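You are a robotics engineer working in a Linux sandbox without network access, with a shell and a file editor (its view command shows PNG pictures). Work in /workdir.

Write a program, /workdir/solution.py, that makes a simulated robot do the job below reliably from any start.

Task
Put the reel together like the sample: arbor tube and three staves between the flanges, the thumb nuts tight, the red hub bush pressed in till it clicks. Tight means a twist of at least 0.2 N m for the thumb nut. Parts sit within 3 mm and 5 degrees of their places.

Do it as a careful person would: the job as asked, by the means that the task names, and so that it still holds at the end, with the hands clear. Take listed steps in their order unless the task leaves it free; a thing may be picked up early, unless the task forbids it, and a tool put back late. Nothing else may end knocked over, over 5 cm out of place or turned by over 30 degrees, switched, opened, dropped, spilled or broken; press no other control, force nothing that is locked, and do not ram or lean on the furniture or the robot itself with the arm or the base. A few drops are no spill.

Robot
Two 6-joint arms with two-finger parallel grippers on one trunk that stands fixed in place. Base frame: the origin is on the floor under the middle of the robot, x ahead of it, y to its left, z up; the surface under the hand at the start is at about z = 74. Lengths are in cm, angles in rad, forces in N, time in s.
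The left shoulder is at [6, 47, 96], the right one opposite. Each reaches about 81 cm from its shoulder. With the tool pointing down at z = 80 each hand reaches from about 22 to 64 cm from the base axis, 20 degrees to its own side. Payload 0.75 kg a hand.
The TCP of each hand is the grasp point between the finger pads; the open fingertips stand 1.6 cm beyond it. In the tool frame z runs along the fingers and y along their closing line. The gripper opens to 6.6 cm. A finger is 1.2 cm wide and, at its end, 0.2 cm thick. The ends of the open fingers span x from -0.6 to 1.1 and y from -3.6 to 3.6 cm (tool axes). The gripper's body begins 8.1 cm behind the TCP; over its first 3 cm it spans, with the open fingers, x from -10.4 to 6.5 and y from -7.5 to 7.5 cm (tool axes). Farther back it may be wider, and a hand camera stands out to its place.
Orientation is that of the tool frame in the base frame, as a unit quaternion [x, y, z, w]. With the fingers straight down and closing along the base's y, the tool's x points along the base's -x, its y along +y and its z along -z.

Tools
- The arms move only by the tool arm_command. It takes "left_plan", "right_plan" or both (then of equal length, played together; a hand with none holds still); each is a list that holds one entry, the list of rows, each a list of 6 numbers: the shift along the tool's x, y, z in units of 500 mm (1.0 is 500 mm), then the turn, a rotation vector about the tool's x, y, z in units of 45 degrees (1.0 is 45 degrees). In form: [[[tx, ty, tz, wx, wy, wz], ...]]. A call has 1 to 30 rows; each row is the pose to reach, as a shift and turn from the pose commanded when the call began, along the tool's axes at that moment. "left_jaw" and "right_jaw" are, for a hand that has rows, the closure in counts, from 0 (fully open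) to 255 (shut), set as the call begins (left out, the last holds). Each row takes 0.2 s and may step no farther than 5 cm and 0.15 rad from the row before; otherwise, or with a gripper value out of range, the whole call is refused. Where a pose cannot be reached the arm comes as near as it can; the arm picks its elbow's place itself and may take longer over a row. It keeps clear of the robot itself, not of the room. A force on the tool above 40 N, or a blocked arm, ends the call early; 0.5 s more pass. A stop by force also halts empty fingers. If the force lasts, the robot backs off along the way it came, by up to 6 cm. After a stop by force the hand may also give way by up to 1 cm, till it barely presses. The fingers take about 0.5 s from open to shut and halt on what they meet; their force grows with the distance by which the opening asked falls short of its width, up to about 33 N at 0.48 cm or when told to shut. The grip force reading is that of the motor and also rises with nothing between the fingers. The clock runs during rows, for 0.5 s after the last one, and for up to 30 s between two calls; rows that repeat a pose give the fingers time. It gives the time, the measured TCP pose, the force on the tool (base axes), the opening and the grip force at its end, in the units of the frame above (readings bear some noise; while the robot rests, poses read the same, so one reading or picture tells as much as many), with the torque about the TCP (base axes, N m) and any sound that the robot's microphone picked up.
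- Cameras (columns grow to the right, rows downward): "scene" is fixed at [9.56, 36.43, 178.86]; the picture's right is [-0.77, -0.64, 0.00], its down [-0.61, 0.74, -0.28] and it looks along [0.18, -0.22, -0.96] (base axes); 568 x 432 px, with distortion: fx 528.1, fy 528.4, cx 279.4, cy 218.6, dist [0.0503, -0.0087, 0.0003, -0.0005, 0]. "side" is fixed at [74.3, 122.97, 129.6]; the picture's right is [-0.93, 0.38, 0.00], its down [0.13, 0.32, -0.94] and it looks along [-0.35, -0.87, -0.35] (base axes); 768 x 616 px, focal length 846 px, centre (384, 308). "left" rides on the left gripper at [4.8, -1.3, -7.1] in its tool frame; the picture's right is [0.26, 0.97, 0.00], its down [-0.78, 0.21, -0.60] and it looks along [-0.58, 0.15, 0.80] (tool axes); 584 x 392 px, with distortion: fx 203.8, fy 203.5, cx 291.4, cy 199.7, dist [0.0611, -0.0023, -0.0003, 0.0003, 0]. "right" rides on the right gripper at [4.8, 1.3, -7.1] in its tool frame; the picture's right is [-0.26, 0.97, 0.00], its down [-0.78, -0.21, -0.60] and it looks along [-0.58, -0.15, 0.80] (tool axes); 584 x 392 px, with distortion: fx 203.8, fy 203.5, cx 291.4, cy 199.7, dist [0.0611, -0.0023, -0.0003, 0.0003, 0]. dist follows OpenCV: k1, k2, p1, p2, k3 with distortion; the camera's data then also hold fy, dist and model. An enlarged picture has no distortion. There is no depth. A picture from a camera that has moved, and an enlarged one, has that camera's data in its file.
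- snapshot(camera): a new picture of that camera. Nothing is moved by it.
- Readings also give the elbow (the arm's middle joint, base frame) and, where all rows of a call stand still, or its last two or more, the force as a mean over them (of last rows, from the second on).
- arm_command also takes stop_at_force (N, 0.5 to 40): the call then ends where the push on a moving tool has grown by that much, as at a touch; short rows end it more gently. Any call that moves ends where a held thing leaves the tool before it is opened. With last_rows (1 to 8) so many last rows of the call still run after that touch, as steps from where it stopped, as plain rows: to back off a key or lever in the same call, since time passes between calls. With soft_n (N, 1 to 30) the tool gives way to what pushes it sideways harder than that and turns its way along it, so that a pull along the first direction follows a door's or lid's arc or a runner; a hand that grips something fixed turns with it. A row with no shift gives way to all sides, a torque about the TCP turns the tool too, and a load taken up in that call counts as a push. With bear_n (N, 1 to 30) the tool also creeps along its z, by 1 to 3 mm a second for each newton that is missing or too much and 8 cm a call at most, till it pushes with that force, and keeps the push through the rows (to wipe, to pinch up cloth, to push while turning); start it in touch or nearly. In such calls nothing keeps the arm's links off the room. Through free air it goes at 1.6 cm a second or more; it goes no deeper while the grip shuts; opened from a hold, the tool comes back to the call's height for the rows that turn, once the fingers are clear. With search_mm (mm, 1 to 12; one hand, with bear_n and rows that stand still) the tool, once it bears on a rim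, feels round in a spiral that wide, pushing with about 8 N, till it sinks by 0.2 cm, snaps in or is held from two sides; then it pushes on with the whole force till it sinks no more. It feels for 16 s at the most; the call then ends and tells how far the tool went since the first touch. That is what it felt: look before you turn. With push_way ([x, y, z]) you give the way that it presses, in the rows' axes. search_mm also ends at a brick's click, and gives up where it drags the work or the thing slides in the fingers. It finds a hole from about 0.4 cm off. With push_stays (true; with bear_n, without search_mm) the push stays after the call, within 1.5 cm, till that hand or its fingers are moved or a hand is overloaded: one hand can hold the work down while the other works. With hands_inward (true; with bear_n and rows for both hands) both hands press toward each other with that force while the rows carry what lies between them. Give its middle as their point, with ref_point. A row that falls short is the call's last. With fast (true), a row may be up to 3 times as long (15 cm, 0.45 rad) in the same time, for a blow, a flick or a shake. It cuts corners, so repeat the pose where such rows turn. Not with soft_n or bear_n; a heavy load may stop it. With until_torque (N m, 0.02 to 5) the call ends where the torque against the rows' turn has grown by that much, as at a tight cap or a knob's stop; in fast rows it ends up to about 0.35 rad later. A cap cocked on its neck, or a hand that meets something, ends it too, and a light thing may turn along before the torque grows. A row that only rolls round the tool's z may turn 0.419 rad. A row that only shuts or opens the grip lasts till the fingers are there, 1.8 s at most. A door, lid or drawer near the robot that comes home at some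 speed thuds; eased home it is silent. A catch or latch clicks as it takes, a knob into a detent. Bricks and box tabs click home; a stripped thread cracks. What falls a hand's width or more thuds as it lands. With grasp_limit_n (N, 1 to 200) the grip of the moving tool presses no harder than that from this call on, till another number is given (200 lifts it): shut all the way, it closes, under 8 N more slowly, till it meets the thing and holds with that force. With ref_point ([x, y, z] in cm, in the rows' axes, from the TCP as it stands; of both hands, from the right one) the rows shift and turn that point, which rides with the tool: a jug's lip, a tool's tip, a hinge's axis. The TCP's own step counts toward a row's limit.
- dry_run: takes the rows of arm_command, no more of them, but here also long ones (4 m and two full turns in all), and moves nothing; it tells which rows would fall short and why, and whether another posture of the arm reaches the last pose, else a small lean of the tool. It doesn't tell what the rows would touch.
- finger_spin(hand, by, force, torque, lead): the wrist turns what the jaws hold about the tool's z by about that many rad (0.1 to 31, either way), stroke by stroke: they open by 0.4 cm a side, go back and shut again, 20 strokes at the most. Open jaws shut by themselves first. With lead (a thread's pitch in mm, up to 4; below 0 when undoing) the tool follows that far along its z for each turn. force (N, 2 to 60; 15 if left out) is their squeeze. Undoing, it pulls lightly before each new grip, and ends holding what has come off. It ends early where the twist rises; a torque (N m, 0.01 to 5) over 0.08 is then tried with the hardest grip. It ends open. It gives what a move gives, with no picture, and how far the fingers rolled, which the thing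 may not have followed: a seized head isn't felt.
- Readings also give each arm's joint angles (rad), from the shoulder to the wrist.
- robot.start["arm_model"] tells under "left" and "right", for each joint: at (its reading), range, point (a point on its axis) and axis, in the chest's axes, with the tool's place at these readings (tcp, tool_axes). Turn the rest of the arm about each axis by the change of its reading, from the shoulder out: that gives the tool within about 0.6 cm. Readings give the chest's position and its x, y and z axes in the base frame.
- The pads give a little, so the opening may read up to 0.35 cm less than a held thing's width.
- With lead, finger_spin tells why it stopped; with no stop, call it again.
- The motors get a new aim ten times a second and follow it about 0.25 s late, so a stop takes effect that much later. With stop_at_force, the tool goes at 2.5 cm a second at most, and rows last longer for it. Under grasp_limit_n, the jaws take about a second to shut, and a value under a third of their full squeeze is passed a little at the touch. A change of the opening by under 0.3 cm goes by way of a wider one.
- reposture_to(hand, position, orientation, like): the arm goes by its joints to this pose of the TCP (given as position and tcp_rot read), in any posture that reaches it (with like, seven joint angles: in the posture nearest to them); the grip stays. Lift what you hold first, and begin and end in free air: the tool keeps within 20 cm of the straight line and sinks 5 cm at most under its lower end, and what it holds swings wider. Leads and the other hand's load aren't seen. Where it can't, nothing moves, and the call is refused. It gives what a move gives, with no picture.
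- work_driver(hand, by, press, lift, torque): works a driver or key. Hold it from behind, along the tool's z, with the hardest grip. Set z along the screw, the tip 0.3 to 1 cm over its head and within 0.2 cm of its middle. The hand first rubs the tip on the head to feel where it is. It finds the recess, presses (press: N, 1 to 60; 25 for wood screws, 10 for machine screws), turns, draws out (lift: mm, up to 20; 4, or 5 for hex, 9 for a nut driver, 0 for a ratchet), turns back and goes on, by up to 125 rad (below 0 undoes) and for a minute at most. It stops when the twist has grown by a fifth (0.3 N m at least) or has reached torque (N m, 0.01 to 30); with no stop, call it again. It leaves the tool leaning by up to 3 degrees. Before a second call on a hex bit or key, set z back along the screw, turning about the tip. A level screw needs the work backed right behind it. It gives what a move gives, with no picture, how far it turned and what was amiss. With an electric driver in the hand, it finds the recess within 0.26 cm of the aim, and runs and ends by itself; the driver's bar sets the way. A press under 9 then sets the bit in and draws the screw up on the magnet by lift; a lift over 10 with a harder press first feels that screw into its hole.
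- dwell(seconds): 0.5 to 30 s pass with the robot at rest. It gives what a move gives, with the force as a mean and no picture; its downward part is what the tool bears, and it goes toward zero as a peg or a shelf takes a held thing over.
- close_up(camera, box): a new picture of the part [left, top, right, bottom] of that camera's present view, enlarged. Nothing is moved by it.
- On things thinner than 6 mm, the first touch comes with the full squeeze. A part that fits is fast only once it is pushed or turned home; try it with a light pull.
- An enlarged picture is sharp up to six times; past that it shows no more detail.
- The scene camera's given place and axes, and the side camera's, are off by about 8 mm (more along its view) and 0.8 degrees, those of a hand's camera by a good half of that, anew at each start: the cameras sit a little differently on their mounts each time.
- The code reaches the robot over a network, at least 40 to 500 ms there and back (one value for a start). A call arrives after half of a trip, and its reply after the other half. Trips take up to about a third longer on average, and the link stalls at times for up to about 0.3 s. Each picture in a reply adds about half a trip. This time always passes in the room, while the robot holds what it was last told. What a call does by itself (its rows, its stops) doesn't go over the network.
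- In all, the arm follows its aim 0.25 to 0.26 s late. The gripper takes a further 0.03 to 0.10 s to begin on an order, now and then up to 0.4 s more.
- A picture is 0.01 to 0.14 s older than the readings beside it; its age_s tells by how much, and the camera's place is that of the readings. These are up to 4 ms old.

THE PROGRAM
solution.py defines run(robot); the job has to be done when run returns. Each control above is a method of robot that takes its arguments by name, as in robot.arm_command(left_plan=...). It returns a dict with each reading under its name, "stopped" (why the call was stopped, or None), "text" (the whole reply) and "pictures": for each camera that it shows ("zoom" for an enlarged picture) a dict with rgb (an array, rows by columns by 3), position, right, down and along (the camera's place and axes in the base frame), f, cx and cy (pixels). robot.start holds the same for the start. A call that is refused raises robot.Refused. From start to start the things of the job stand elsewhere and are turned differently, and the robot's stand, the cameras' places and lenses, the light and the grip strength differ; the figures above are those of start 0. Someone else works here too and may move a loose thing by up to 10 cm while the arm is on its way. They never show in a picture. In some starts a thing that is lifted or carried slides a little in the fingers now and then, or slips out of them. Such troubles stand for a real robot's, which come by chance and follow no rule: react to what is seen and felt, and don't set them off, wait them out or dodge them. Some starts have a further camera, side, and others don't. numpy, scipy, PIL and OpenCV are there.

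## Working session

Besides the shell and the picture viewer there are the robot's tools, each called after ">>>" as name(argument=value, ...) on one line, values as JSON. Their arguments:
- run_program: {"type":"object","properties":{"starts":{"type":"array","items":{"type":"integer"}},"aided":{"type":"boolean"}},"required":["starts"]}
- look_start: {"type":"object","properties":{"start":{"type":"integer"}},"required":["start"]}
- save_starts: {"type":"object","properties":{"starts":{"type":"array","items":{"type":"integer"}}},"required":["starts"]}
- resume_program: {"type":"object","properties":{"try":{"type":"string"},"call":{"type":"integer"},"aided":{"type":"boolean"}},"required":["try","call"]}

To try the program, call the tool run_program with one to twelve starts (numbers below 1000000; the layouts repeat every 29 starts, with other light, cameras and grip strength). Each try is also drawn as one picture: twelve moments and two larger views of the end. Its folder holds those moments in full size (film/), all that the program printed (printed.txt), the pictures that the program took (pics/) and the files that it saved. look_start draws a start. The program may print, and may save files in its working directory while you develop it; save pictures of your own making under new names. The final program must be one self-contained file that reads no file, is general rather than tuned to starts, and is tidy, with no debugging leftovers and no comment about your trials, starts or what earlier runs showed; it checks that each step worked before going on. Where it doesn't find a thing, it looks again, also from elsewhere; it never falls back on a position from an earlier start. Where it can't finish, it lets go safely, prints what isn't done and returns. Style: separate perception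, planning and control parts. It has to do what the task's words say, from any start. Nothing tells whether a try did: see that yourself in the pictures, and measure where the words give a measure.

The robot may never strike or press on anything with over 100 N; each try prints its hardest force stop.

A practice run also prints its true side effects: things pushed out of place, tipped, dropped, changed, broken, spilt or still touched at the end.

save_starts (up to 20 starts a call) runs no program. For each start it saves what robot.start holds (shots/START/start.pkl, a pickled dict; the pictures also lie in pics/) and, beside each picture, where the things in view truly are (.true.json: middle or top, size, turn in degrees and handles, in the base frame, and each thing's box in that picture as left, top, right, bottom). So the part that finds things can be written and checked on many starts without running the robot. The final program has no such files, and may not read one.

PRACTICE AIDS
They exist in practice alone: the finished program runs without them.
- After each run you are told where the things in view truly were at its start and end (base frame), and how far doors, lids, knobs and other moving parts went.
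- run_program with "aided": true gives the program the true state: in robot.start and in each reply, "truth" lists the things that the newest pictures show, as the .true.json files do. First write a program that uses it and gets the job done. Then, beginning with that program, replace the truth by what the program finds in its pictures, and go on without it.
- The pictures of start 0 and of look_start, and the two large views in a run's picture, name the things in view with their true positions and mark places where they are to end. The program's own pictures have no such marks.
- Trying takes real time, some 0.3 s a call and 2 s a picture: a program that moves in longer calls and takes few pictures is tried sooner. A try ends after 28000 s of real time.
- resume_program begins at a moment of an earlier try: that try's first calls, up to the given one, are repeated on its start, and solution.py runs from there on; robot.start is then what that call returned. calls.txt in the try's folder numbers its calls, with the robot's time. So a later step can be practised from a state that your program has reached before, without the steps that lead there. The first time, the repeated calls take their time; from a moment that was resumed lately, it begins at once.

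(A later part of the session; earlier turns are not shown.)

>>> run_program(starts=[23,24,25,26,27,28,19,21], aided=true)

```text
start 23: the program ran to its end; ended at 758 s after 482 calls; force stops 0; side effects: none; picture: runs/031_start23/film.png
truly, at the start (base frame, cm): lower reel flange middle [48.5, -8.8, 78.6], turned -81.0 degrees; arbor tube middle [30.4, -12.3, 77.6], turned 87.0 degrees; upper reel flange middle [47.5, 17.6, 75.3], turned -60.0 degrees; barrel stave middle [48.3, -25.7, 77.0], turned -72.0 degrees; barrel stave middle [61.8, -24.1, 77.0], turned -93.0 degrees; barrel stave middle [37.4, -41.8, 77.0], turned -103.0 degrees; hub bush middle [28.3, 1.4, 75.2], turned -62.0 degrees; thumb nut middle [36.6, -30.9, 75.2], turned -60.0 degrees; thumb nut middle [25.8, -27.0, 75.2], turned -107.0 degrees; thumb nut middle [25.4, -36.6, 75.2], turned -76.0 degrees
truly, at the end (base frame, cm): lower reel flange middle [39.6, -10.2, 78.6], turned -70.0 degrees; arbor tube middle [39.7, -10.2, 78.1], turned -134.0 degrees; upper reel flange middle [43.0, 2.7, 79.1], turned -62.0 degrees; barrel stave middle [43.9, -8.8, 77.9], turned 21.0 degrees; barrel stave middle [36.1, -7.3, 77.9], turned 138.0 degrees; barrel stave middle [38.8, -14.7, 77.9], turned -98.0 degrees; hub bush middle [28.3, 1.4, 75.2], turned -62.0 degrees; thumb nut middle [36.6, -30.9, 75.2], turned -60.0 degrees; thumb nut middle [25.8, -27.0, 75.2], turned -107.0 degrees; thumb nut middle [25.4, -36.6, 75.2], turned -76.0 degrees

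start 24: the program ran to its end; ended at 584 s after 346 calls; force stops 0; side effects: none; picture: runs/031_start24/film.png
truly, at the start (base frame, cm): lower reel flange middle [50.2, -3.9, 78.6], turned -100.0 degrees; arbor tube middle [32.6, -19.1, 77.6], turned -107.0 degrees; upper reel flange middle [50.0, 23.2, 75.3], turned -74.0 degrees; barrel stave middle [55.8, -20.6, 77.0], turned -107.0 degrees; barrel stave middle [59.2, -30.0, 77.0], turned -109.0 degrees; barrel stave middle [42.2, -37.8, 77.0], turned 75.0 degrees; hub bush middle [32.7, 7.1, 75.2], turned -67.0 degrees; thumb nut middle [42.7, -24.1, 75.2], turned 19.0 degrees; thumb nut middle [31.7, -31.2, 75.2], turned -61.0 degrees; thumb nut middle [42.2, -31.1, 75.2], turned 101.0 degrees
truly, at the end (base frame, cm): lower reel flange middle [41.8, -8.8, 78.6], turned -115.0 degrees; arbor tube middle [41.9, -8.8, 78.1], turned -75.0 degrees; upper reel flange middle [50.0, 23.2, 75.3], turned -74.0 degrees; barrel stave middle [48.1, -26.6, 75.6], turned 26.0 degrees; barrel stave middle [45.9, -10.8, 77.9], turned -26.0 degrees; barrel stave middle [41.4, -4.3, 77.9], turned 95.0 degrees; hub bush middle [32.7, 7.1, 75.2], turned -67.0 degrees; thumb nut middle [42.7, -24.1, 75.2], turned 19.0 degrees; thumb nut middle [31.7, -31.2, 75.2], turned -61.0 degrees; thumb nut middle [42.1, -31.1, 75.2], turned 102.0 degrees

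start 25: the program ran to its end; ended at 992 s after 480 calls; force stops 0; side effects: none; picture: runs/031_start25/film.png
truly, at the start (base frame, cm): lower reel flange middle [40.8, 12.6, 78.6], turned -84.0 degrees; arbor tube middle [33.1, -7.8, 77.6], turned -80.0 degrees; upper reel flange middle [54.9, 39.5, 75.3], turned -55.0 degrees; barrel stave middle [57.4, -4.2, 77.0], turned 19.0 degrees; barrel stave middle [61.3, -16.3, 77.0], turned -86.0 degrees; barrel stave middle [49.3, -22.2, 77.0], turned -50.0 degrees; hub bush middle [26.5, 28.1, 75.2], turned -101.0 degrees; thumb nut middle [36.8, -2.3, 75.2], turned -73.0 degrees; thumb nut middle [37.7, -23.9, 75.2], turned -85.0 degrees; thumb nut middle [36.5, -13.3, 75.2], turned 131.0 degrees
truly, at the end (base frame, cm): lower reel flange middle [30.8, -0.6, 78.6], turned -97.0 degrees; arbor tube middle [30.8, -0.5, 78.1], turned -71.0 degrees; upper reel flange middle [54.9, 39.5, 75.3], turned -55.0 degrees; barrel stave middle [29.0, 3.7, 77.9], turned 114.0 degrees; barrel stave middle [35.3, -1.1, 77.9], turned -9.0 degrees; barrel stave middle [36.5, -9.4, 76.3], turned 92.0 degrees; hub bush middle [26.5, 28.1, 75.2], turned -101.0 degrees; thumb nut middle [45.5, -13.5, 75.2], turned -88.0 degrees; thumb nut middle [37.7, -23.9, 75.2], turned -85.0 degrees; thumb nut middle [36.5, -13.3, 75.2], turned 132.0 degrees

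start 26: the program ran to its end; ended at 1715 s after 819 calls; force stops 0; side effects: none; picture: runs/031_start26/film.png
truly, at the start (base frame, cm): lower reel flange middle [43.0, 4.0, 78.6], turned -83.0 degrees; arbor tube middle [21.0, -4.3, 77.6], turned -108.0 degrees; upper reel flange middle [43.8, 31.7, 75.3], turned -78.0 degrees; barrel stave middle [43.5, -10.8, 77.0], turned -91.0 degrees; barrel stave middle [56.5, -14.7, 77.0], turned -99.0 degrees; barrel stave middle [40.5, -20.6, 77.0], turned -84.0 degrees; hub bush middle [23.5, 19.9, 75.2], turned -83.0 degrees; thumb nut middle [21.6, -14.5, 75.2], turned -127.0 degrees; thumb nut middle [22.7, -21.9, 75.2], turned -109.0 degrees; thumb nut middle [29.2, -22.0, 75.2], turned -97.0 degrees
truly, at the end (base frame, cm): lower reel flange middle [34.8, -8.3, 78.6], turned -89.0 degrees; arbor tube middle [34.9, -8.3, 78.0], turned -86.0 degrees; upper reel flange middle [34.8, -8.4, 82.1], turned -89.0 degrees; barrel stave middle [39.4, -8.2, 77.9], turned 1.0 degrees; barrel stave middle [32.4, -4.5, 77.9], turned 121.0 degrees; barrel stave middle [32.6, -12.3, 77.9], turned -119.0 degrees; hub bush middle [23.5, 19.9, 75.2], turned -83.0 degrees; thumb nut middle [39.8, -8.3, 83.0], turned 40.0 degrees; thumb nut middle [32.2, -4.0, 83.0], turned 151.0 degrees; thumb nut middle [32.4, -12.7, 83.0], turned -19.0 degrees

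start 27: the program ran to its end; ended at 1538 s after 693 calls; force stops 0; side effects: none; picture: runs/031_start27/film.png
truly, at the start (base frame, cm): lower reel flange middle [43.8, 5.2, 78.6], turned -81.0 degrees; arbor tube middle [47.7, -11.5, 77.6], turned 72.0 degrees; upper reel flange middle [45.0, 37.0, 75.3], turned -47.0 degrees; barrel stave middle [62.6, -12.5, 77.0], turned -80.0 degrees; barrel stave middle [57.4, -20.1, 77.0], turned -92.0 degrees; barrel stave middle [50.2, -30.7, 77.0], turned -93.0 degrees; hub bush middle [35.8, 21.6, 75.2], turned -103.0 degrees; thumb nut middle [39.5, -16.9, 75.2], turned -108.0 degrees; thumb nut middle [40.0, -23.9, 75.2], turned -55.0 degrees; thumb nut middle [41.3, -35.7, 75.2], turned -121.0 degrees
truly, at the end (base frame, cm): lower reel flange middle [34.0, -5.3, 78.6], turned -97.0 degrees; arbor tube middle [34.0, -5.2, 78.0], turned 173.0 degrees; upper reel flange middle [34.0, -5.1, 82.1], turned -98.0 degrees; barrel stave middle [32.3, -1.0, 77.9], turned 112.0 degrees; barrel stave middle [31.2, -8.9, 77.9], turned -129.0 degrees; barrel stave middle [38.6, -5.8, 77.9], turned -8.0 degrees; hub bush middle [35.8, 21.6, 75.2], turned -103.0 degrees; thumb nut middle [39.0, -5.9, 83.0], turned 149.0 degrees; thumb nut middle [32.0, -0.6, 83.0], turned -133.0 degrees; thumb nut middle [31.0, -9.2, 83.0], turned -109.0 degrees

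start 28: the program ran to its end; ended at 1369 s after 709 calls; force stops 0; side effects: none; picture: runs/031_start28/film.png
truly, at the start (base frame, cm): lower reel flange middle [51.6, -2.0, 78.6], turned -95.0 degrees; arbor tube middle [27.5, -16.1, 77.6], turned -114.0 degrees; upper reel flange middle [50.0, 26.3, 75.3], turned -50.0 degrees; barrel stave middle [51.5, -17.5, 77.0], turned -85.0 degrees; barrel stave middle [47.4, -26.2, 77.0], turned -121.0 degrees; barrel stave middle [39.2, -38.6, 77.0], turned -76.0 degrees; hub bush middle [28.3, 17.5, 75.2], turned -61.0 degrees; thumb nut middle [37.3, -22.3, 75.2], turned -110.0 degrees; thumb nut middle [31.3, -27.2, 75.2], turned -66.0 degrees; thumb nut middle [25.5, -24.1, 75.2], turned -110.0 degrees
truly, at the end (base frame, cm): lower reel flange middle [39.1, -9.4, 78.6], turned -110.0 degrees; arbor tube middle [39.1, -9.4, 78.0], turned -7.0 degrees; upper reel flange middle [39.1, -9.4, 82.1], turned -110.0 degrees; barrel stave middle [38.3, -4.8, 77.9], turned 100.0 degrees; barrel stave middle [35.6, -12.3, 77.9], turned -140.0 degrees; barrel stave middle [43.4, -10.9, 77.9], turned -20.0 degrees; hub bush middle [28.3, 17.5, 75.2], turned -61.0 degrees; thumb nut middle [43.8, -11.1, 83.0], turned -155.0 degrees; thumb nut middle [38.2, -4.5, 83.0], turned -56.0 degrees; thumb nut middle [36.3, -14.8, 83.1], turned -41.0 degrees

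start 19: the program ran to its end; ended at 1453 s after 834 calls; force stops 0; side effects: reel nut on the floor; picture: runs/031_start19/film.png
truly, at the start (base frame, cm): lower reel flange middle [51.0, 6.8, 78.6], turned -174.0 degrees; arbor tube middle [35.9, -9.7, 77.6], turned -75.0 degrees; upper reel flange middle [58.8, 37.5, 75.3], turned -98.0 degrees; barrel stave middle [58.3, -8.8, 77.0], turned -104.0 degrees; barrel stave middle [61.1, -21.1, 77.0], turned -68.0 degrees; barrel stave middle [46.8, -29.3, 77.0], turned -35.0 degrees; hub bush middle [42.0, 26.1, 75.2], turned -98.0 degrees; thumb nut middle [45.1, -15.4, 75.2], turned -64.0 degrees; thumb nut middle [38.3, -24.8, 75.2], turned -79.0 degrees; thumb nut middle [39.0, -32.1, 75.2], turned -167.0 degrees
truly, at the end (base frame, cm): lower reel flange middle [41.2, -9.7, 78.6], turned 170.0 degrees; arbor tube middle [41.3, -9.7, 78.0], turned -58.0 degrees; upper reel flange middle [41.2, -9.7, 82.2], turned 170.0 degrees; barrel stave middle [37.7, -6.7, 77.9], turned 140.0 degrees; barrel stave middle [45.6, -8.1, 77.9], turned 20.0 degrees; barrel stave middle [40.4, -14.2, 77.9], turned -100.0 degrees; hub bush middle [42.0, 26.1, 75.2], turned -98.0 degrees; thumb nut middle [40.3, -14.6, 83.0], turned -52.0 degrees; thumb nut middle [50.8, -29.9, 75.3], turned -159.0 degrees; thumb nut middle [21.8, -25.3, 1.3], turned -25.0 degrees

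start 21: the program ran to its end; ended at 1876 s after 931 calls; force stops 0; side effects: none; picture: runs/031_start21/film.png
truly, at the start (base frame, cm): lower reel flange middle [52.2, -1.2, 78.6], turned -101.0 degrees; arbor tube middle [43.2, -21.9, 77.6], turned -107.0 degrees; upper reel flange middle [49.5, 26.0, 75.3], turned -84.0 degrees; barrel stave middle [61.1, -22.8, 77.0], turned -98.0 degrees; barrel stave middle [52.0, -30.8, 77.0], turned -100.0 degrees; barrel stave middle [52.9, -45.0, 77.0], turned 2.0 degrees; hub bush middle [33.5, 10.5, 75.2], turned -84.0 degrees; thumb nut middle [37.7, -28.9, 75.2], turned -56.0 degrees; thumb nut middle [43.4, -34.6, 75.2], turned -91.0 degrees; thumb nut middle [32.6, -39.5, 75.2], turned 42.0 degrees
truly, at the end (base frame, cm): lower reel flange middle [37.3, -10.2, 78.6], turned -110.0 degrees; arbor tube middle [37.4, -10.2, 78.0], turned -82.0 degrees; upper reel flange middle [37.3, -10.1, 82.1], turned -110.0 degrees; barrel stave middle [33.8, -13.0, 77.9], turned -140.0 degrees; barrel stave middle [41.6, -11.7, 77.9], turned -21.0 degrees; barrel stave middle [36.6, -5.7, 77.9], turned 100.0 degrees; hub bush middle [37.3, -10.1, 83.3], turned -168.0 degrees; thumb nut middle [36.5, -5.2, 83.0], turned -75.0 degrees; thumb nut middle [42.0, -11.9, 83.0], turned 113.0 degrees; thumb nut middle [33.5, -13.4, 83.0], turned 39.0 degrees
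```

```bash
cd /workdir && ./S 031 "DROP|move|STOCK" | cut -c1-220 | head -120
```

```text
/workdir/runs/031_start19
[59] STOCK [('ange', 51.2, 6.8, 74.5, 0.0), ('ange', 59.0, 37.3, 74.5, 0.0), ('bush', 42.2, 26.0, 75.2, 0.0), ('tube', 36.1, -9.6, 77.6, 0.0), ('tave', 47.2, -29.4, 77.0,
[59] move arbor tube 0.0 0.0 [ 56. -32. 74.] 3.6
[74] move stave 0.0 0.0 [ 50. -43. 74.] 0.4
[92] move thumb nut 0.0 0.0 [ 42. -47. 74.] 2.6
[133] DROP ('arbor tube', 0)
[134]  {'heard': 'thud'}
[135] TROUBLE the arbor tube has slipped out
[155] STOCK [('ange', 40.9, -9.9, 74.5, 0.0), ('ange', 59.0, 37.3, 74.5, 0.0), ('bush', 42.2, 26.0, 75.2, 0.0), ('tube', 44.6, -27.4, 75.8, 1.57), ('tave', 48.8, -42.6, 7
[155] move stave 0.0 0.0 [ 56. -32. 74.] 2.05
[171] move arbor tube 1.57 1.57 [ 42. -29. 76.] 3.6
[190] move arbor tube 1.57 1.57 [ 42. -29. 76.] 3.6
[207] move arbor tube 1.57 1.57 [ 42. -29. 76.] 3.6
[223] move arbor tube 1.57 1.57 [ 42. -29. 76.] 3.6
[238] TROUBLE there is no way to take the arbor tube to the reel
[254] STOCK [('ange', 40.9, -9.9, 74.5, 0.0), ('ange', 59.0, 37.3, 74.5, 0.0), ('bush', 42.2, 26.0, 75.2, 0.0), ('tube', 45.4, -27.7, 75.8, 1.57), ('tave', 48.8, -42.6, 7
[254] move arbor tube 1.57 1.57 [ 48. -23. 76.] 3.6
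[268] move arbor tube 1.57 3.14 [ 51. -25. 81.] 3.6
[320] DROP ('stave', 0)
[322] TROUBLE the stave has slipped out
[343] STOCK [('ange', 40.9, -9.7, 74.0, 0.0), ('ange', 59.0, 37.3, 74.5, 0.0), ('bush', 42.2, 26.0, 75.2, 0.0), ('tave', 55.7, -31.4, 77.0, 0.0), ('tave', 61.3, -21.3, 77
[397] move stave 1.57 3.14 [ 57. -37. 80.] 1.7
[425] DROP ('stave', 2)
[427] TROUBLE the stave has slipped out
[441] STOCK [('ange', 41.1, -9.7, 74.0, 0.0), ('ange', 59.0, 37.3, 74.5, 0.0), ('bush', 42.2, 26.0, 75.2, 0.0), ('tave', 58.5, -15.2, 75.2, 1.6), (' nut', 41.8, -46.8, 75
[441] move stave 1.6 1.57 [ 54. -36. 75.] 1.7
[461] move stave 1.58 3.14 [ 56. -34. 80.] 1.7
[554] DROP ('thumb nut', 0)
[555]  {'heard': 'thud'}
[556] TROUBLE the thumb nut has slipped out
[578] STOCK [('ange', 41.1, -9.7, 74.0, 0.0), ('bush', 42.2, 26.0, 75.2, 0.0), (' nut', 41.8, -46.8, 75.2, 0.0), (' nut', 39.1, -32.0, 75.2, 0.0), (' nut', 41.7, -9.0, 82
[578] TROUBLE the thumb nut cannot be reached
[596] STOCK [('ange', 41.1, -9.7, 74.0, 0.0), ('bush', 42.2, 26.0, 75.2, 0.0), (' nut', 41.8, -46.8, 75.2, 0.0), (' nut', 39.1, -32.0, 75.2, 0.0), (' nut', 41.6, -9.0, 82
[596] TROUBLE the thumb nut cannot be reached
[609] STOCK [('ange', 41.1, -9.7, 74.0, 0.0), ('bush', 42.2, 26.0, 75.2, 0.0), (' nut', 41.8, -46.8, 75.2, 0.0), (' nut', 39.1, -32.0, 75.2, 0.0), (' nut', 33.6, 67.6, 75
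[709] DROP ('thumb nut', 1)
[711] TROUBLE the thumb nut has slipped out
[733] STOCK [('ange', 40.9, -10.3, 74.0, 0.0), (' nut', 40.6, -15.3, 82.6, 0.0), ('bush', 42.2, 26.0, 75.2, 0.0), (' nut', 35.7, -27.8, 75.2, 1.14), (' nut', 40.6, -15.2,
[745] TROUBLE the reel is not where it was
[760] STOCK [('ange', 45.4, -4.3, 74.0, 0.0), (' nut', 44.6, -9.3, 82.3, 0.01), ('bush', 42.2, 26.0, 75.2, 0.0), (' nut', 42.0, -21.9, 75.2, 3.14), (' nut', 35.7, -27.8, 
[760] move thumb nut 3.14 1.57 [ 51. -29. 75.] 2.6
[795] move thumb nut 1.14 0.0 [ 44. -41. 74.] 2.6
[811]  {'heard': 'thud, thud'}
[811] TROUBLE the right arm stopped in row 9 (right hand): the held thing left the tool
[834] STOCK [('ange', 41.2, -9.8, 74.0, 0.0), (' nut', 40.3, -14.7, 82.6, 0.0), ('bush', 42.2, 26.0, 75.2, 0.0), (' nut', 50.8, -29.8, 75.3, 1.57), (' nut', 41.8, -9.0, 8
[834] TROUBLE the thumb nut cannot be reached
[834] RESULT ['fit the thumb nut', 'fit the thumb nut', 'fasten the thumb nut', 'fit the hub bush']
/workdir/runs/031_start21
[65] STOCK [('ange', 52.2, -1.4, 74.4, 0.0), ('ange', 49.6, 25.6, 74.4, 0.0), ('bush', 33.6, 10.2, 75.2, 0.0), ('tube', 43.1, -22.0, 77.6, 0.0), ('tave', 53.0, -45.1, 77.
[110] TROUBLE the stave is not where it was
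[126] STOCK [('ange', 38.9, -8.7, 74.0, 0.0), ('ange', 49.6, 25.6, 74.4, 0.0), ('bush', 33.6, 10.2, 75.2, 0.0), ('tave', 58.0, -47.1, 77.0, 0.0), ('tave', 60.9, -23.3, 77
[191] DROP ('stave', 2)
[193] TROUBLE the stave has slipped out
[208] STOCK [('ange', 39.1, -8.4, 74.0, 0.0), ('ange', 49.6, 25.6, 74.4, 0.0), ('bush', 33.6, 10.2, 75.2, 0.0), ('tave', 32.6, -21.7, 76.0, 1.52), (' nut', 37.6, -28.9, 7
[208] move stave 1.52 1.57 [ 51. -48. 79.] 6.0
[211] TROUBLE the stave is not where it was
[225] STOCK [('ange', 39.1, -8.4, 74.0, 0.0), ('ange', 49.6, 25.6, 74.4, 0.0), ('bush', 33.6, 10.2, 75.2, 0.0), ('tave', 32.6, -21.7, 76.0, 1.52), (' nut', 43.3, -34.6, 7
[225] move stave 1.52 1.57 [ 45. -51. 79.] 6.0
[227] TROUBLE the stave is not where it was
[242] STOCK [('ange', 39.1, -8.4, 74.0, 0.0), ('ange', 49.6, 25.6, 74.4, 0.0), ('bush', 33.6, 10.2, 75.2, 0.0), ('tave', 32.6, -21.7, 76.0, 1.52), (' nut', 43.3, -34.6, 7
[242] move stave 1.52 1.57 [ 51. -48. 79.] 6.0
[245] TROUBLE the stave is not where it was
[259] STOCK [('ange', 39.1, -8.4, 74.0, 0.0), ('ange', 49.6, 25.6, 74.4, 0.0), ('bush', 33.6, 10.2, 75.2, 0.0), ('tave', 32.6, -21.7, 76.0, 1.52), (' nut', 43.3, -34.6, 7
[259] move stave 1.52 1.57 [ 45. -51. 79.] 6.0
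[261] TROUBLE the stave is not where it was
[275] STOCK [('ange', 39.1, -8.4, 74.0, 0.0), ('ange', 49.6, 25.6, 74.4, 0.0), ('bush', 33.6, 10.2, 75.2, 0.0), ('tave', 33.7, -22.0, 75.2, 1.58), (' nut', 43.3, -34.6, 7
[275] move stave 1.58 3.14 [ 48. -49. 80.] 1.7
[343] DROP ('upper flange', 0)
[344]  {'heard': 'thud'}
[345] TROUBLE the upper flange has slipped out
[359] STOCK [('ange', 39.1, -8.4, 74.0, 0.0), ('ange', 46.7, 17.7, 74.4, 0.0), ('bush', 33.6, 10.2, 75.2, 0.0), (' nut', 37.6, -28.9, 75.2, 0.0), (' nut', 32.4, -39.5, 75
[579] DROP ('thumb nut', 2)
[580]  {'heard': 'thud'}
[581] TROUBLE the thumb nut has slipped out
[593] STOCK [('ange', 37.4, -9.7, 74.0, 0.0), (' nut', 36.4, -4.8, 82.6, 0.0), (' nut', 33.7, -13.0, 82.4, 0.01), ('bush', 33.6, 10.2, 75.2, 0.0), (' nut', 39.3, -35.3, 7
[593] move thumb nut 3.14 1.57 [ 39. -33. 75.] 2.6
[614] move thumb nut 1.57 0.0 [ 40. -35. 74.] 2.6
[827] DROP ('hub bush', 0)
[828]  {'heard': 'thud'}
[829] TROUBLE the hub bush has slipped out
[838] STOCK [('ange', 37.1, -10.1, 74.0, 0.0), ('bush', 34.8, 3.9, 75.9, 1.13)]
[838] move hub bush 1.13 1.57 [43. 14. 76.] 4.3
[854] move hub bush 1.57 1.57 [43. 12. 76.] 4.3
[871] move hub bush 1.57 0.0 [43. 13. 74.] 4.3
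[924]  {'heard': 'snap'}
[931] RESULT []
/workdir/runs/031_start23
[59] STOCK [('ange', 48.3, -8.6, 74.5, 0.0), ('ange', 46.7, 17.9, 74.5, 0.0), ('bush', 27.8, 1.2, 75.2, 0.0), ('tube', 30.2, -12.4, 77.6, 0.0), ('tave', 37.8, -42.1, 77.0
[59] move arbor tube 0.0 0.0 [ 46. -35. 74.] 3.6
[97] DROP ('arbor tube', 0)
[98]  {'heard': 'thud'}
[99] TROUBLE the arbor tube has slipped out
[122] STOCK [('ange', 39.7, -9.1, 74.1, 0.0), ('ange', 46.7, 17.9, 74.5, 0.0), ('bush', 27.8, 1.2, 75.2, 0.0), ('tave', 37.8, -42.1, 77.0, 0.0), ('tave', 61.9, -24.0, 77.
[122] move arbor tube 1.49 0.0 [ 57. -37. 74.] 3.6
[171] TROUBLE the stave is not where it was
[187] STOCK [('ange', 39.2, -9.7, 74.1, 0.0), ('ange', 46.7, 17.9, 74.5, 0.0), ('bush', 27.8, 1.2, 75.2, 0.0), ('tave', 61.9, -24.0, 77.0, 0.0), ('tave', 48.6, -25.8, 77.
[354] TROUBLE the left arm stopped in row 6 (left hand): the held thing left the tool
[368] STOCK [('ange', 39.5, -10.1, 74.2, 0.0), ('ange', 46.7, 18.0, 74.5, 0.0), ('bush', 27.8, 1.2, 75.2, 0.0), (' nut', 36.8, -30.8, 75.2, 0.0), (' nut', 25.7, -36.7, 75
[379] DROP ('upper flange', 0)
[381] TROUBLE the upper flange has slipped out
[402] STOCK [('ange', 39.5, -10.2, 74.0, 0.0), ('bush', 27.8, 1.2, 75.2, 0.0), (' nut', 36.8, -30.8, 75.2, 0.0), (' nut', 25.7, -36.7, 75.2, 0.0), (' nut', 25.9, -27.2, 7
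[402] TROUBLE the upper flange cannot be reached
[418] STOCK [('ange', 39.5, -10.2, 74.0, 0.0), ('bush', 27.8, 1.2, 75.2, 0.0), (' nut', 36.8, -30.8, 75.2, 0.0), (' nut', 25.7, -36.7, 75.2, 0.0), (' nut', 25.9, -27.2, 7
[418] TROUBLE the upper flange cannot be reached
[434] STOCK [('ange', 39.5, -10.2, 74.0, 0.0), ('bush', 27.8, 1.2, 75.2, 0.0), (' nut', 36.8, -30.8, 75.2, 0.0), (' nut', 25.7, -36.7, 75.2, 0.0), (' nut', 25.9, -27.2, 7
[434] TROUBLE the upper flange cannot be reached
[450] STOCK [('ange', 39.5, -10.2, 74.0, 0.0), ('bush', 27.8, 1.2, 75.2, 0.0), (' nut', 25.7, -36.7, 75.2, 0.0), (' nut', 36.8, -30.8, 75.2, 0.0), (' nut', 25.9, -27.2, 7
[450] TROUBLE the upper flange cannot be reached
[466] STOCK [('ange', 39.5, -10.2, 74.0, 0.0), ('bush', 27.8, 1.2, 75.2, 0.0), (' nut', 36.8, -30.8, 75.2, 0.0), (' nut', 25.7, -36.7, 75.2, 0.0), (' nut', 25.9, -27.2, 7
[466] TROUBLE the upper flange cannot be reached
[482] STOCK [('ange', 39.5, -10.2, 74.0, 0.0), ('bush', 27.8, 1.2, 75.2, 0.0), (' nut', 36.8, -30.8, 75.2, 0.0), (' nut', 25.7, -36.7, 75.2, 0.0), (' nut', 25.9, -27.2, 7
[482] TROUBLE the upper flange cannot be reached
[482] RESULT ['fit the upper flange', 'fit the thumb nut', 'fit the thumb nut', 'fit the thumb nut', 'fit the hub bush']
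/workdir/runs/031_start24
[65] STOCK [('ange', 50.6, -4.0, 74.4, 0.0), ('ange', 50.5, 23.4, 74.4, 0.0), ('bush', 33.0, 7.1, 75.2, 0.0), ('tube', 32.9, -19.3, 77.6, 0.0), ('tave', 42.4, -37.7, 77.0
[91] DROP ('arbor tube', 0)
[93] TROUBLE the arbor tube has slipped out
[117] STOCK [('ange', 42.2, -9.0, 74.8, 0.0), ('ange', 50.5, 23.4, 74.4, 0.0), ('bush', 33.0, 7.1, 75.2, 0.0), ('tave', 42.4, -37.7, 77.0, 0.0), ('tave', 59.3, -30.7, 77.
[214] DROP ('stave', 2)
[215]  {'heard': 'thud'}
```

```bash
cd /workdir && ls runs | tail -12; cat S; cat L; wc -l src/*.py; cat dev/m4.py
```

```text
030_start20
030_start21
030_start22
030_start7
031_start19
031_start21
031_start23
031_start24
031_start25
031_start26
031_start27
031_start28
#!/bin/bash
# S prefix : digest of runs
for d in /workdir/runs/$1*; do ./L $d | grep -E "runs/|TROUBLE|RESULT|Error|File|heard|${2:-XXX}" | sed 's/EXTRA arm_command//; s/; the commanded pose.*//'; done
#!/bin/bash
# L [run-dir] : log of the newest run
d=${1:-$(ls -d /workdir/runs/* | tail -1)}; echo $d; sed 's/ sd \[[^]]*\]//; s/  */ /g' $d/log.txt | cut -c1-170
   101 src/a_geometry.py
   223 src/b_shapes.py
   309 src/c_fitting.py
   178 src/d_hand.py
   214 src/e_finding.py
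   249 src/f_sight.py
   209 src/g_planning.py
   192 src/h_arm.py
   438 src/i_job.py
  2113 total
def print(*a): pass
def main(robot,job):
    job=job or Job(robot); job.done=getattr(job,'done',set()); plain=Job.insert
    def insert(self,part,seat):
        key=(part.shape.name,len(self.bench.seated(part.shape))); rng=np.random.default_rng(int(abs(part.centre[0])*1e4))
        if key not in self.done:
            self.done.add(key)
            if rng.random()<{TUBE:.6,STAVE:.4,UPPER:.3,NUT:.4,BUSH:.8}[part.shape]:
                arm=part.hand; goal=raised(self.bench.reel.pose@seat@inv(part.grip),ENTRY[part.shape]+2.2)
                T=between(arm.tool,goal,rng.uniform(0,0.85))@pose(rotation=rot((0,rng.uniform(-.45,.45)*(part.shape is not UPPER),0)))
                try: arm.travel(arm.lifted_clear(T))
                except Trouble as t: say('no lean',t)
                say('DROP',key); arm.set_opening(arm.opening+0.8); arm.set_opening(0)
        return plain(self,part,seat)
    Job.insert=insert
    try: job.work()
    except Exception: say(traceback.format_exc())
    job.finish()
```

```bash
cd /workdir && ./L runs/031_start26 | tail -30; ./L runs/031_start27 | tail -30
```

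```text
[752] centre [-0.14 -0.1 0.13]
[756] stroke 0.11 2.46 [-1.0, -1.5, 6.6]
[760] v213 reel 0.87 [-0.178 -0.104 -0.002 -0.001 -0.001 0.01 ] [0.0, 0.96, 0.0, 0.0, 0.0, 0.8, 0.93, 0.0, 0.79]
[760] centre [-0.09 0.06 0. ]
[763] stroke 0.06 2.43 [0.1, -0.1, 3.4]
[767] v214 reel 0.86 [ 0.057 -0.041 -0.01 -0.001 -0.001 -0.005] [0.0, 0.94, 0.0, 0.0, 0.0, 0.8, 0.96, 0.0, 0.78]
[767] centre [-0.07 0.01 0.05]
[770] stroke 0.11 2.49 [0.6, -1.8, 2.0]
[774] v215 reel 0.85 [-0.012 -0.059 -0.029 -0.001 -0.001 -0.002] [0.0, 0.91, 0.0, 0.0, 0.0, 0.8, 0.88, 0.0, 0.84]
[774] centre [-0.03 -0.06 0.09]
[777] stroke 0.17 2.5 [0.5, 0.1, 5.6]
[781] v216 reel 0.91 [ 0.02 0.05 0.017 -0.001 -0.001 -0.008] [0.0, 0.95, 0.0, 0.0, 0.0, 0.6, 0.93, 0.0, 0.95]
[781] centre [ 0.03 -0.02 0.16]
[786] STOP arm_command stopped in row 4 (right hand): the torque grew by the amount asked; the commanded pose is now the measured one
[786] stroke -0.22 2.45 [0.8, 0.6, 1.1]
[787] sync right True [ 0. -0. -0. 0. -0. 0.]
[792] v217 reel 0.91 [ 0.106 -0.013 -0.03 -0.001 -0.001 -0. ] [0.93, 0.96, 0.0, 0.0, 0.0, 0.0, 0.89, 0.87]
[792] v218 seat thumb nut 0.97 [-0.055 -0.048 0.024 0.001 0. -0. ]
[792] TRUE lower [34.9, -8.3, 78.6] -88.0 ; nut [39.9, -8.1, 83.0] 68.0 ; nut [32.2, -4.0, 83.0] 152.0 ; nut [32.5, -12.7, 83.0] -18.0 ;
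[793] CHECKPOINT 4 False
[795] v219 reel 0.87 [-0.053 -0.027 0.026 -0.003 0.001 -0.003] [0.88, 0.88, 0.0, 0.0, 0.0, 0.9, 0.94, 0.0, 0.95]
[795] centre [-0.01 0.03 -1.45]
[798] v220 reel 0.91 [ 0.018 0.02 0.005 -0.003 -0. -0.001] [0.93, 0.93, 0.0, 0.0, 0.0, 0.95, 0.92, 0.0, 1.0]
[798] centre [-0.09 -0.05 -2.61]
[801] v221 reel 0.92 [ 0.007 -0.008 -0.015 -0.002 0. 0.003] [1.0, 0.96, 0.0, 0.0, 0.0, 0.92, 0.96, 0.0, 0.0]
[801] centre [-0.03 -0.02 -0.82]
[813] TWISTS [0.27, 0.33, 0.35, 0.4, 0.26, 0.17, 0.19, 0.52, 0.41] 2.31
[817] v222 reel 0.85 [-0.164 -0.06 0.006 -0.002 0.003 -0.012] [0.55, 0.88, 0.0, 0.0, 0.0, 0.3, 0.94, 0.97, 1.0]
[817] TRUE lower [34.8, -8.3, 78.6] -89.0 ; nut [39.8, -8.3, 83.0] 40.0 ; nut [32.2, -4.0, 83.0] 151.0 ; nut [32.4, -12.7, 83.0] -19.0 ;
[819] RESULT ['fasten the thumb nut', 'fasten the thumb nut', 'fit the hub bush']
[625] TRUE lower [34.1, -5.4, 78.6] -97.0 ; tube [34.1, -5.3, 78.1] 174.0 180; upper [34.1, -5.3, 82.1] -97.0 ; stave [32.4, -1.1, 77.9] 112.0 ; stave [31.4, -9.0, 77.9] 
[627] v162 refresh thumb nut 0.70 [-0.03 0.09 -0.44 0. -0. -0. ]
[630] v163 refresh thumb nut 0.68 [ 0.1 0.03 -0.44 0. -0. -0. ]
[636] grasp miss [-0.08 -0.06 -0.22]
[637] width 2.52 2.55 20.8
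[640] v164 grip 0.57 [-0.018 0.009 0.055 0.001 -0.01 -0. ]
[640] v165 reel 0.80 [ 0.013 -0.1 -0.351 0. 0.002 -0.021] [0.3, 0.85, 0.7, 0.0, 0.0, 0.0, 0.59, 0.93]
[644] v166 grip 0.57 [-0.007 0.004 0.016 -0. -0. 0. ]
[644] v167 reel 0.87 [ 0.008 -0.007 -0.005 -0. 0.003 0.004] [0.0, 0.91, 0.54, 0.0, 0.0, 0.0, 0.0, 0.95]
[647] over [-0.01 -0.01 -0.29]
[648] down [-0.07 0.08 0.71] [1.0, 0.7, -2.3]
[649] v168 grip 0.60 [-0.007 -0.003 0.005 0. -0.002 -0. ]
[649] v169 reel 0.92 [ 0.02 -0.003 -0.008 -0. 0.003 -0.005] [0.0, 0.96, 0.76, 0.0, 0.0, 0.0, 0.0, 0.97]
[649] seen thumb nut [ 0.12 -0.14 -0.72] [-0.002 -0.002 0.005]
[654] v170 reel 0.79 [ 0.128 -0.15 -0.012 -0.003 -0. 0.017] [0.0, 0.95, 0.0, 0.0, 0.0, 0.0, 0.0, 0.92, 0.54]
[654] centre [-0.11 0.13 -0.66]
[658] stroke 0.07 2.46 [-1.0, -1.1, 1.5]
[662] v171 reel 0.74 [-0.02 0.075 0.009 -0.002 0.001 0.003] [0.0, 0.89, 0.0, 0.0, 0.0, 0.0, 0.0, 0.91, 0.5]
[662] centre [-0. -0.27 0.23]
[667] stroke 0.1 2.42 [0.3, 1.6, -0.2]
[671] v172 reel 0.74 [ 0.04 0.002 0.011 -0.002 0.001 -0.005] [0.0, 0.89, 0.0, 0.0, 0.0, 0.0, 0.0, 0.88, 0.5]
[671] centre [-0.04 -0.2 0.2 ]
[675] stroke 0.07 2.46 [0.8, 0.9, 2.9]
[679] v173 reel 0.76 [ 0.008 0.051 -0.001 -0.001 0.001 0.001] [0.0, 0.93, 0.0, 0.0, 0.0, 0.0, 0.0, 0.93, 0.5]
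[679] centre [ 0.03 -0.1 0.16]
[683] stroke 0.08 2.45 [0.3, 1.9, 2.8]
[687] v174 reel 0.76 [ 0.151 -0.062 0.008 -0.002 0.001 -0.006] [0.0, 0.91, 0.0, 0.0, 0.0, 0.0, 0.0, 0.9, 0.52]
[687] centre [ 0.01 -0.25 0.2 ]
[689] TROUBLE the fingers missed the thumb nut
[693] RESULT ['fasten the thumb nut', 'fasten the thumb nut', 'fasten the thumb nut', 'fit the hub bush']
```

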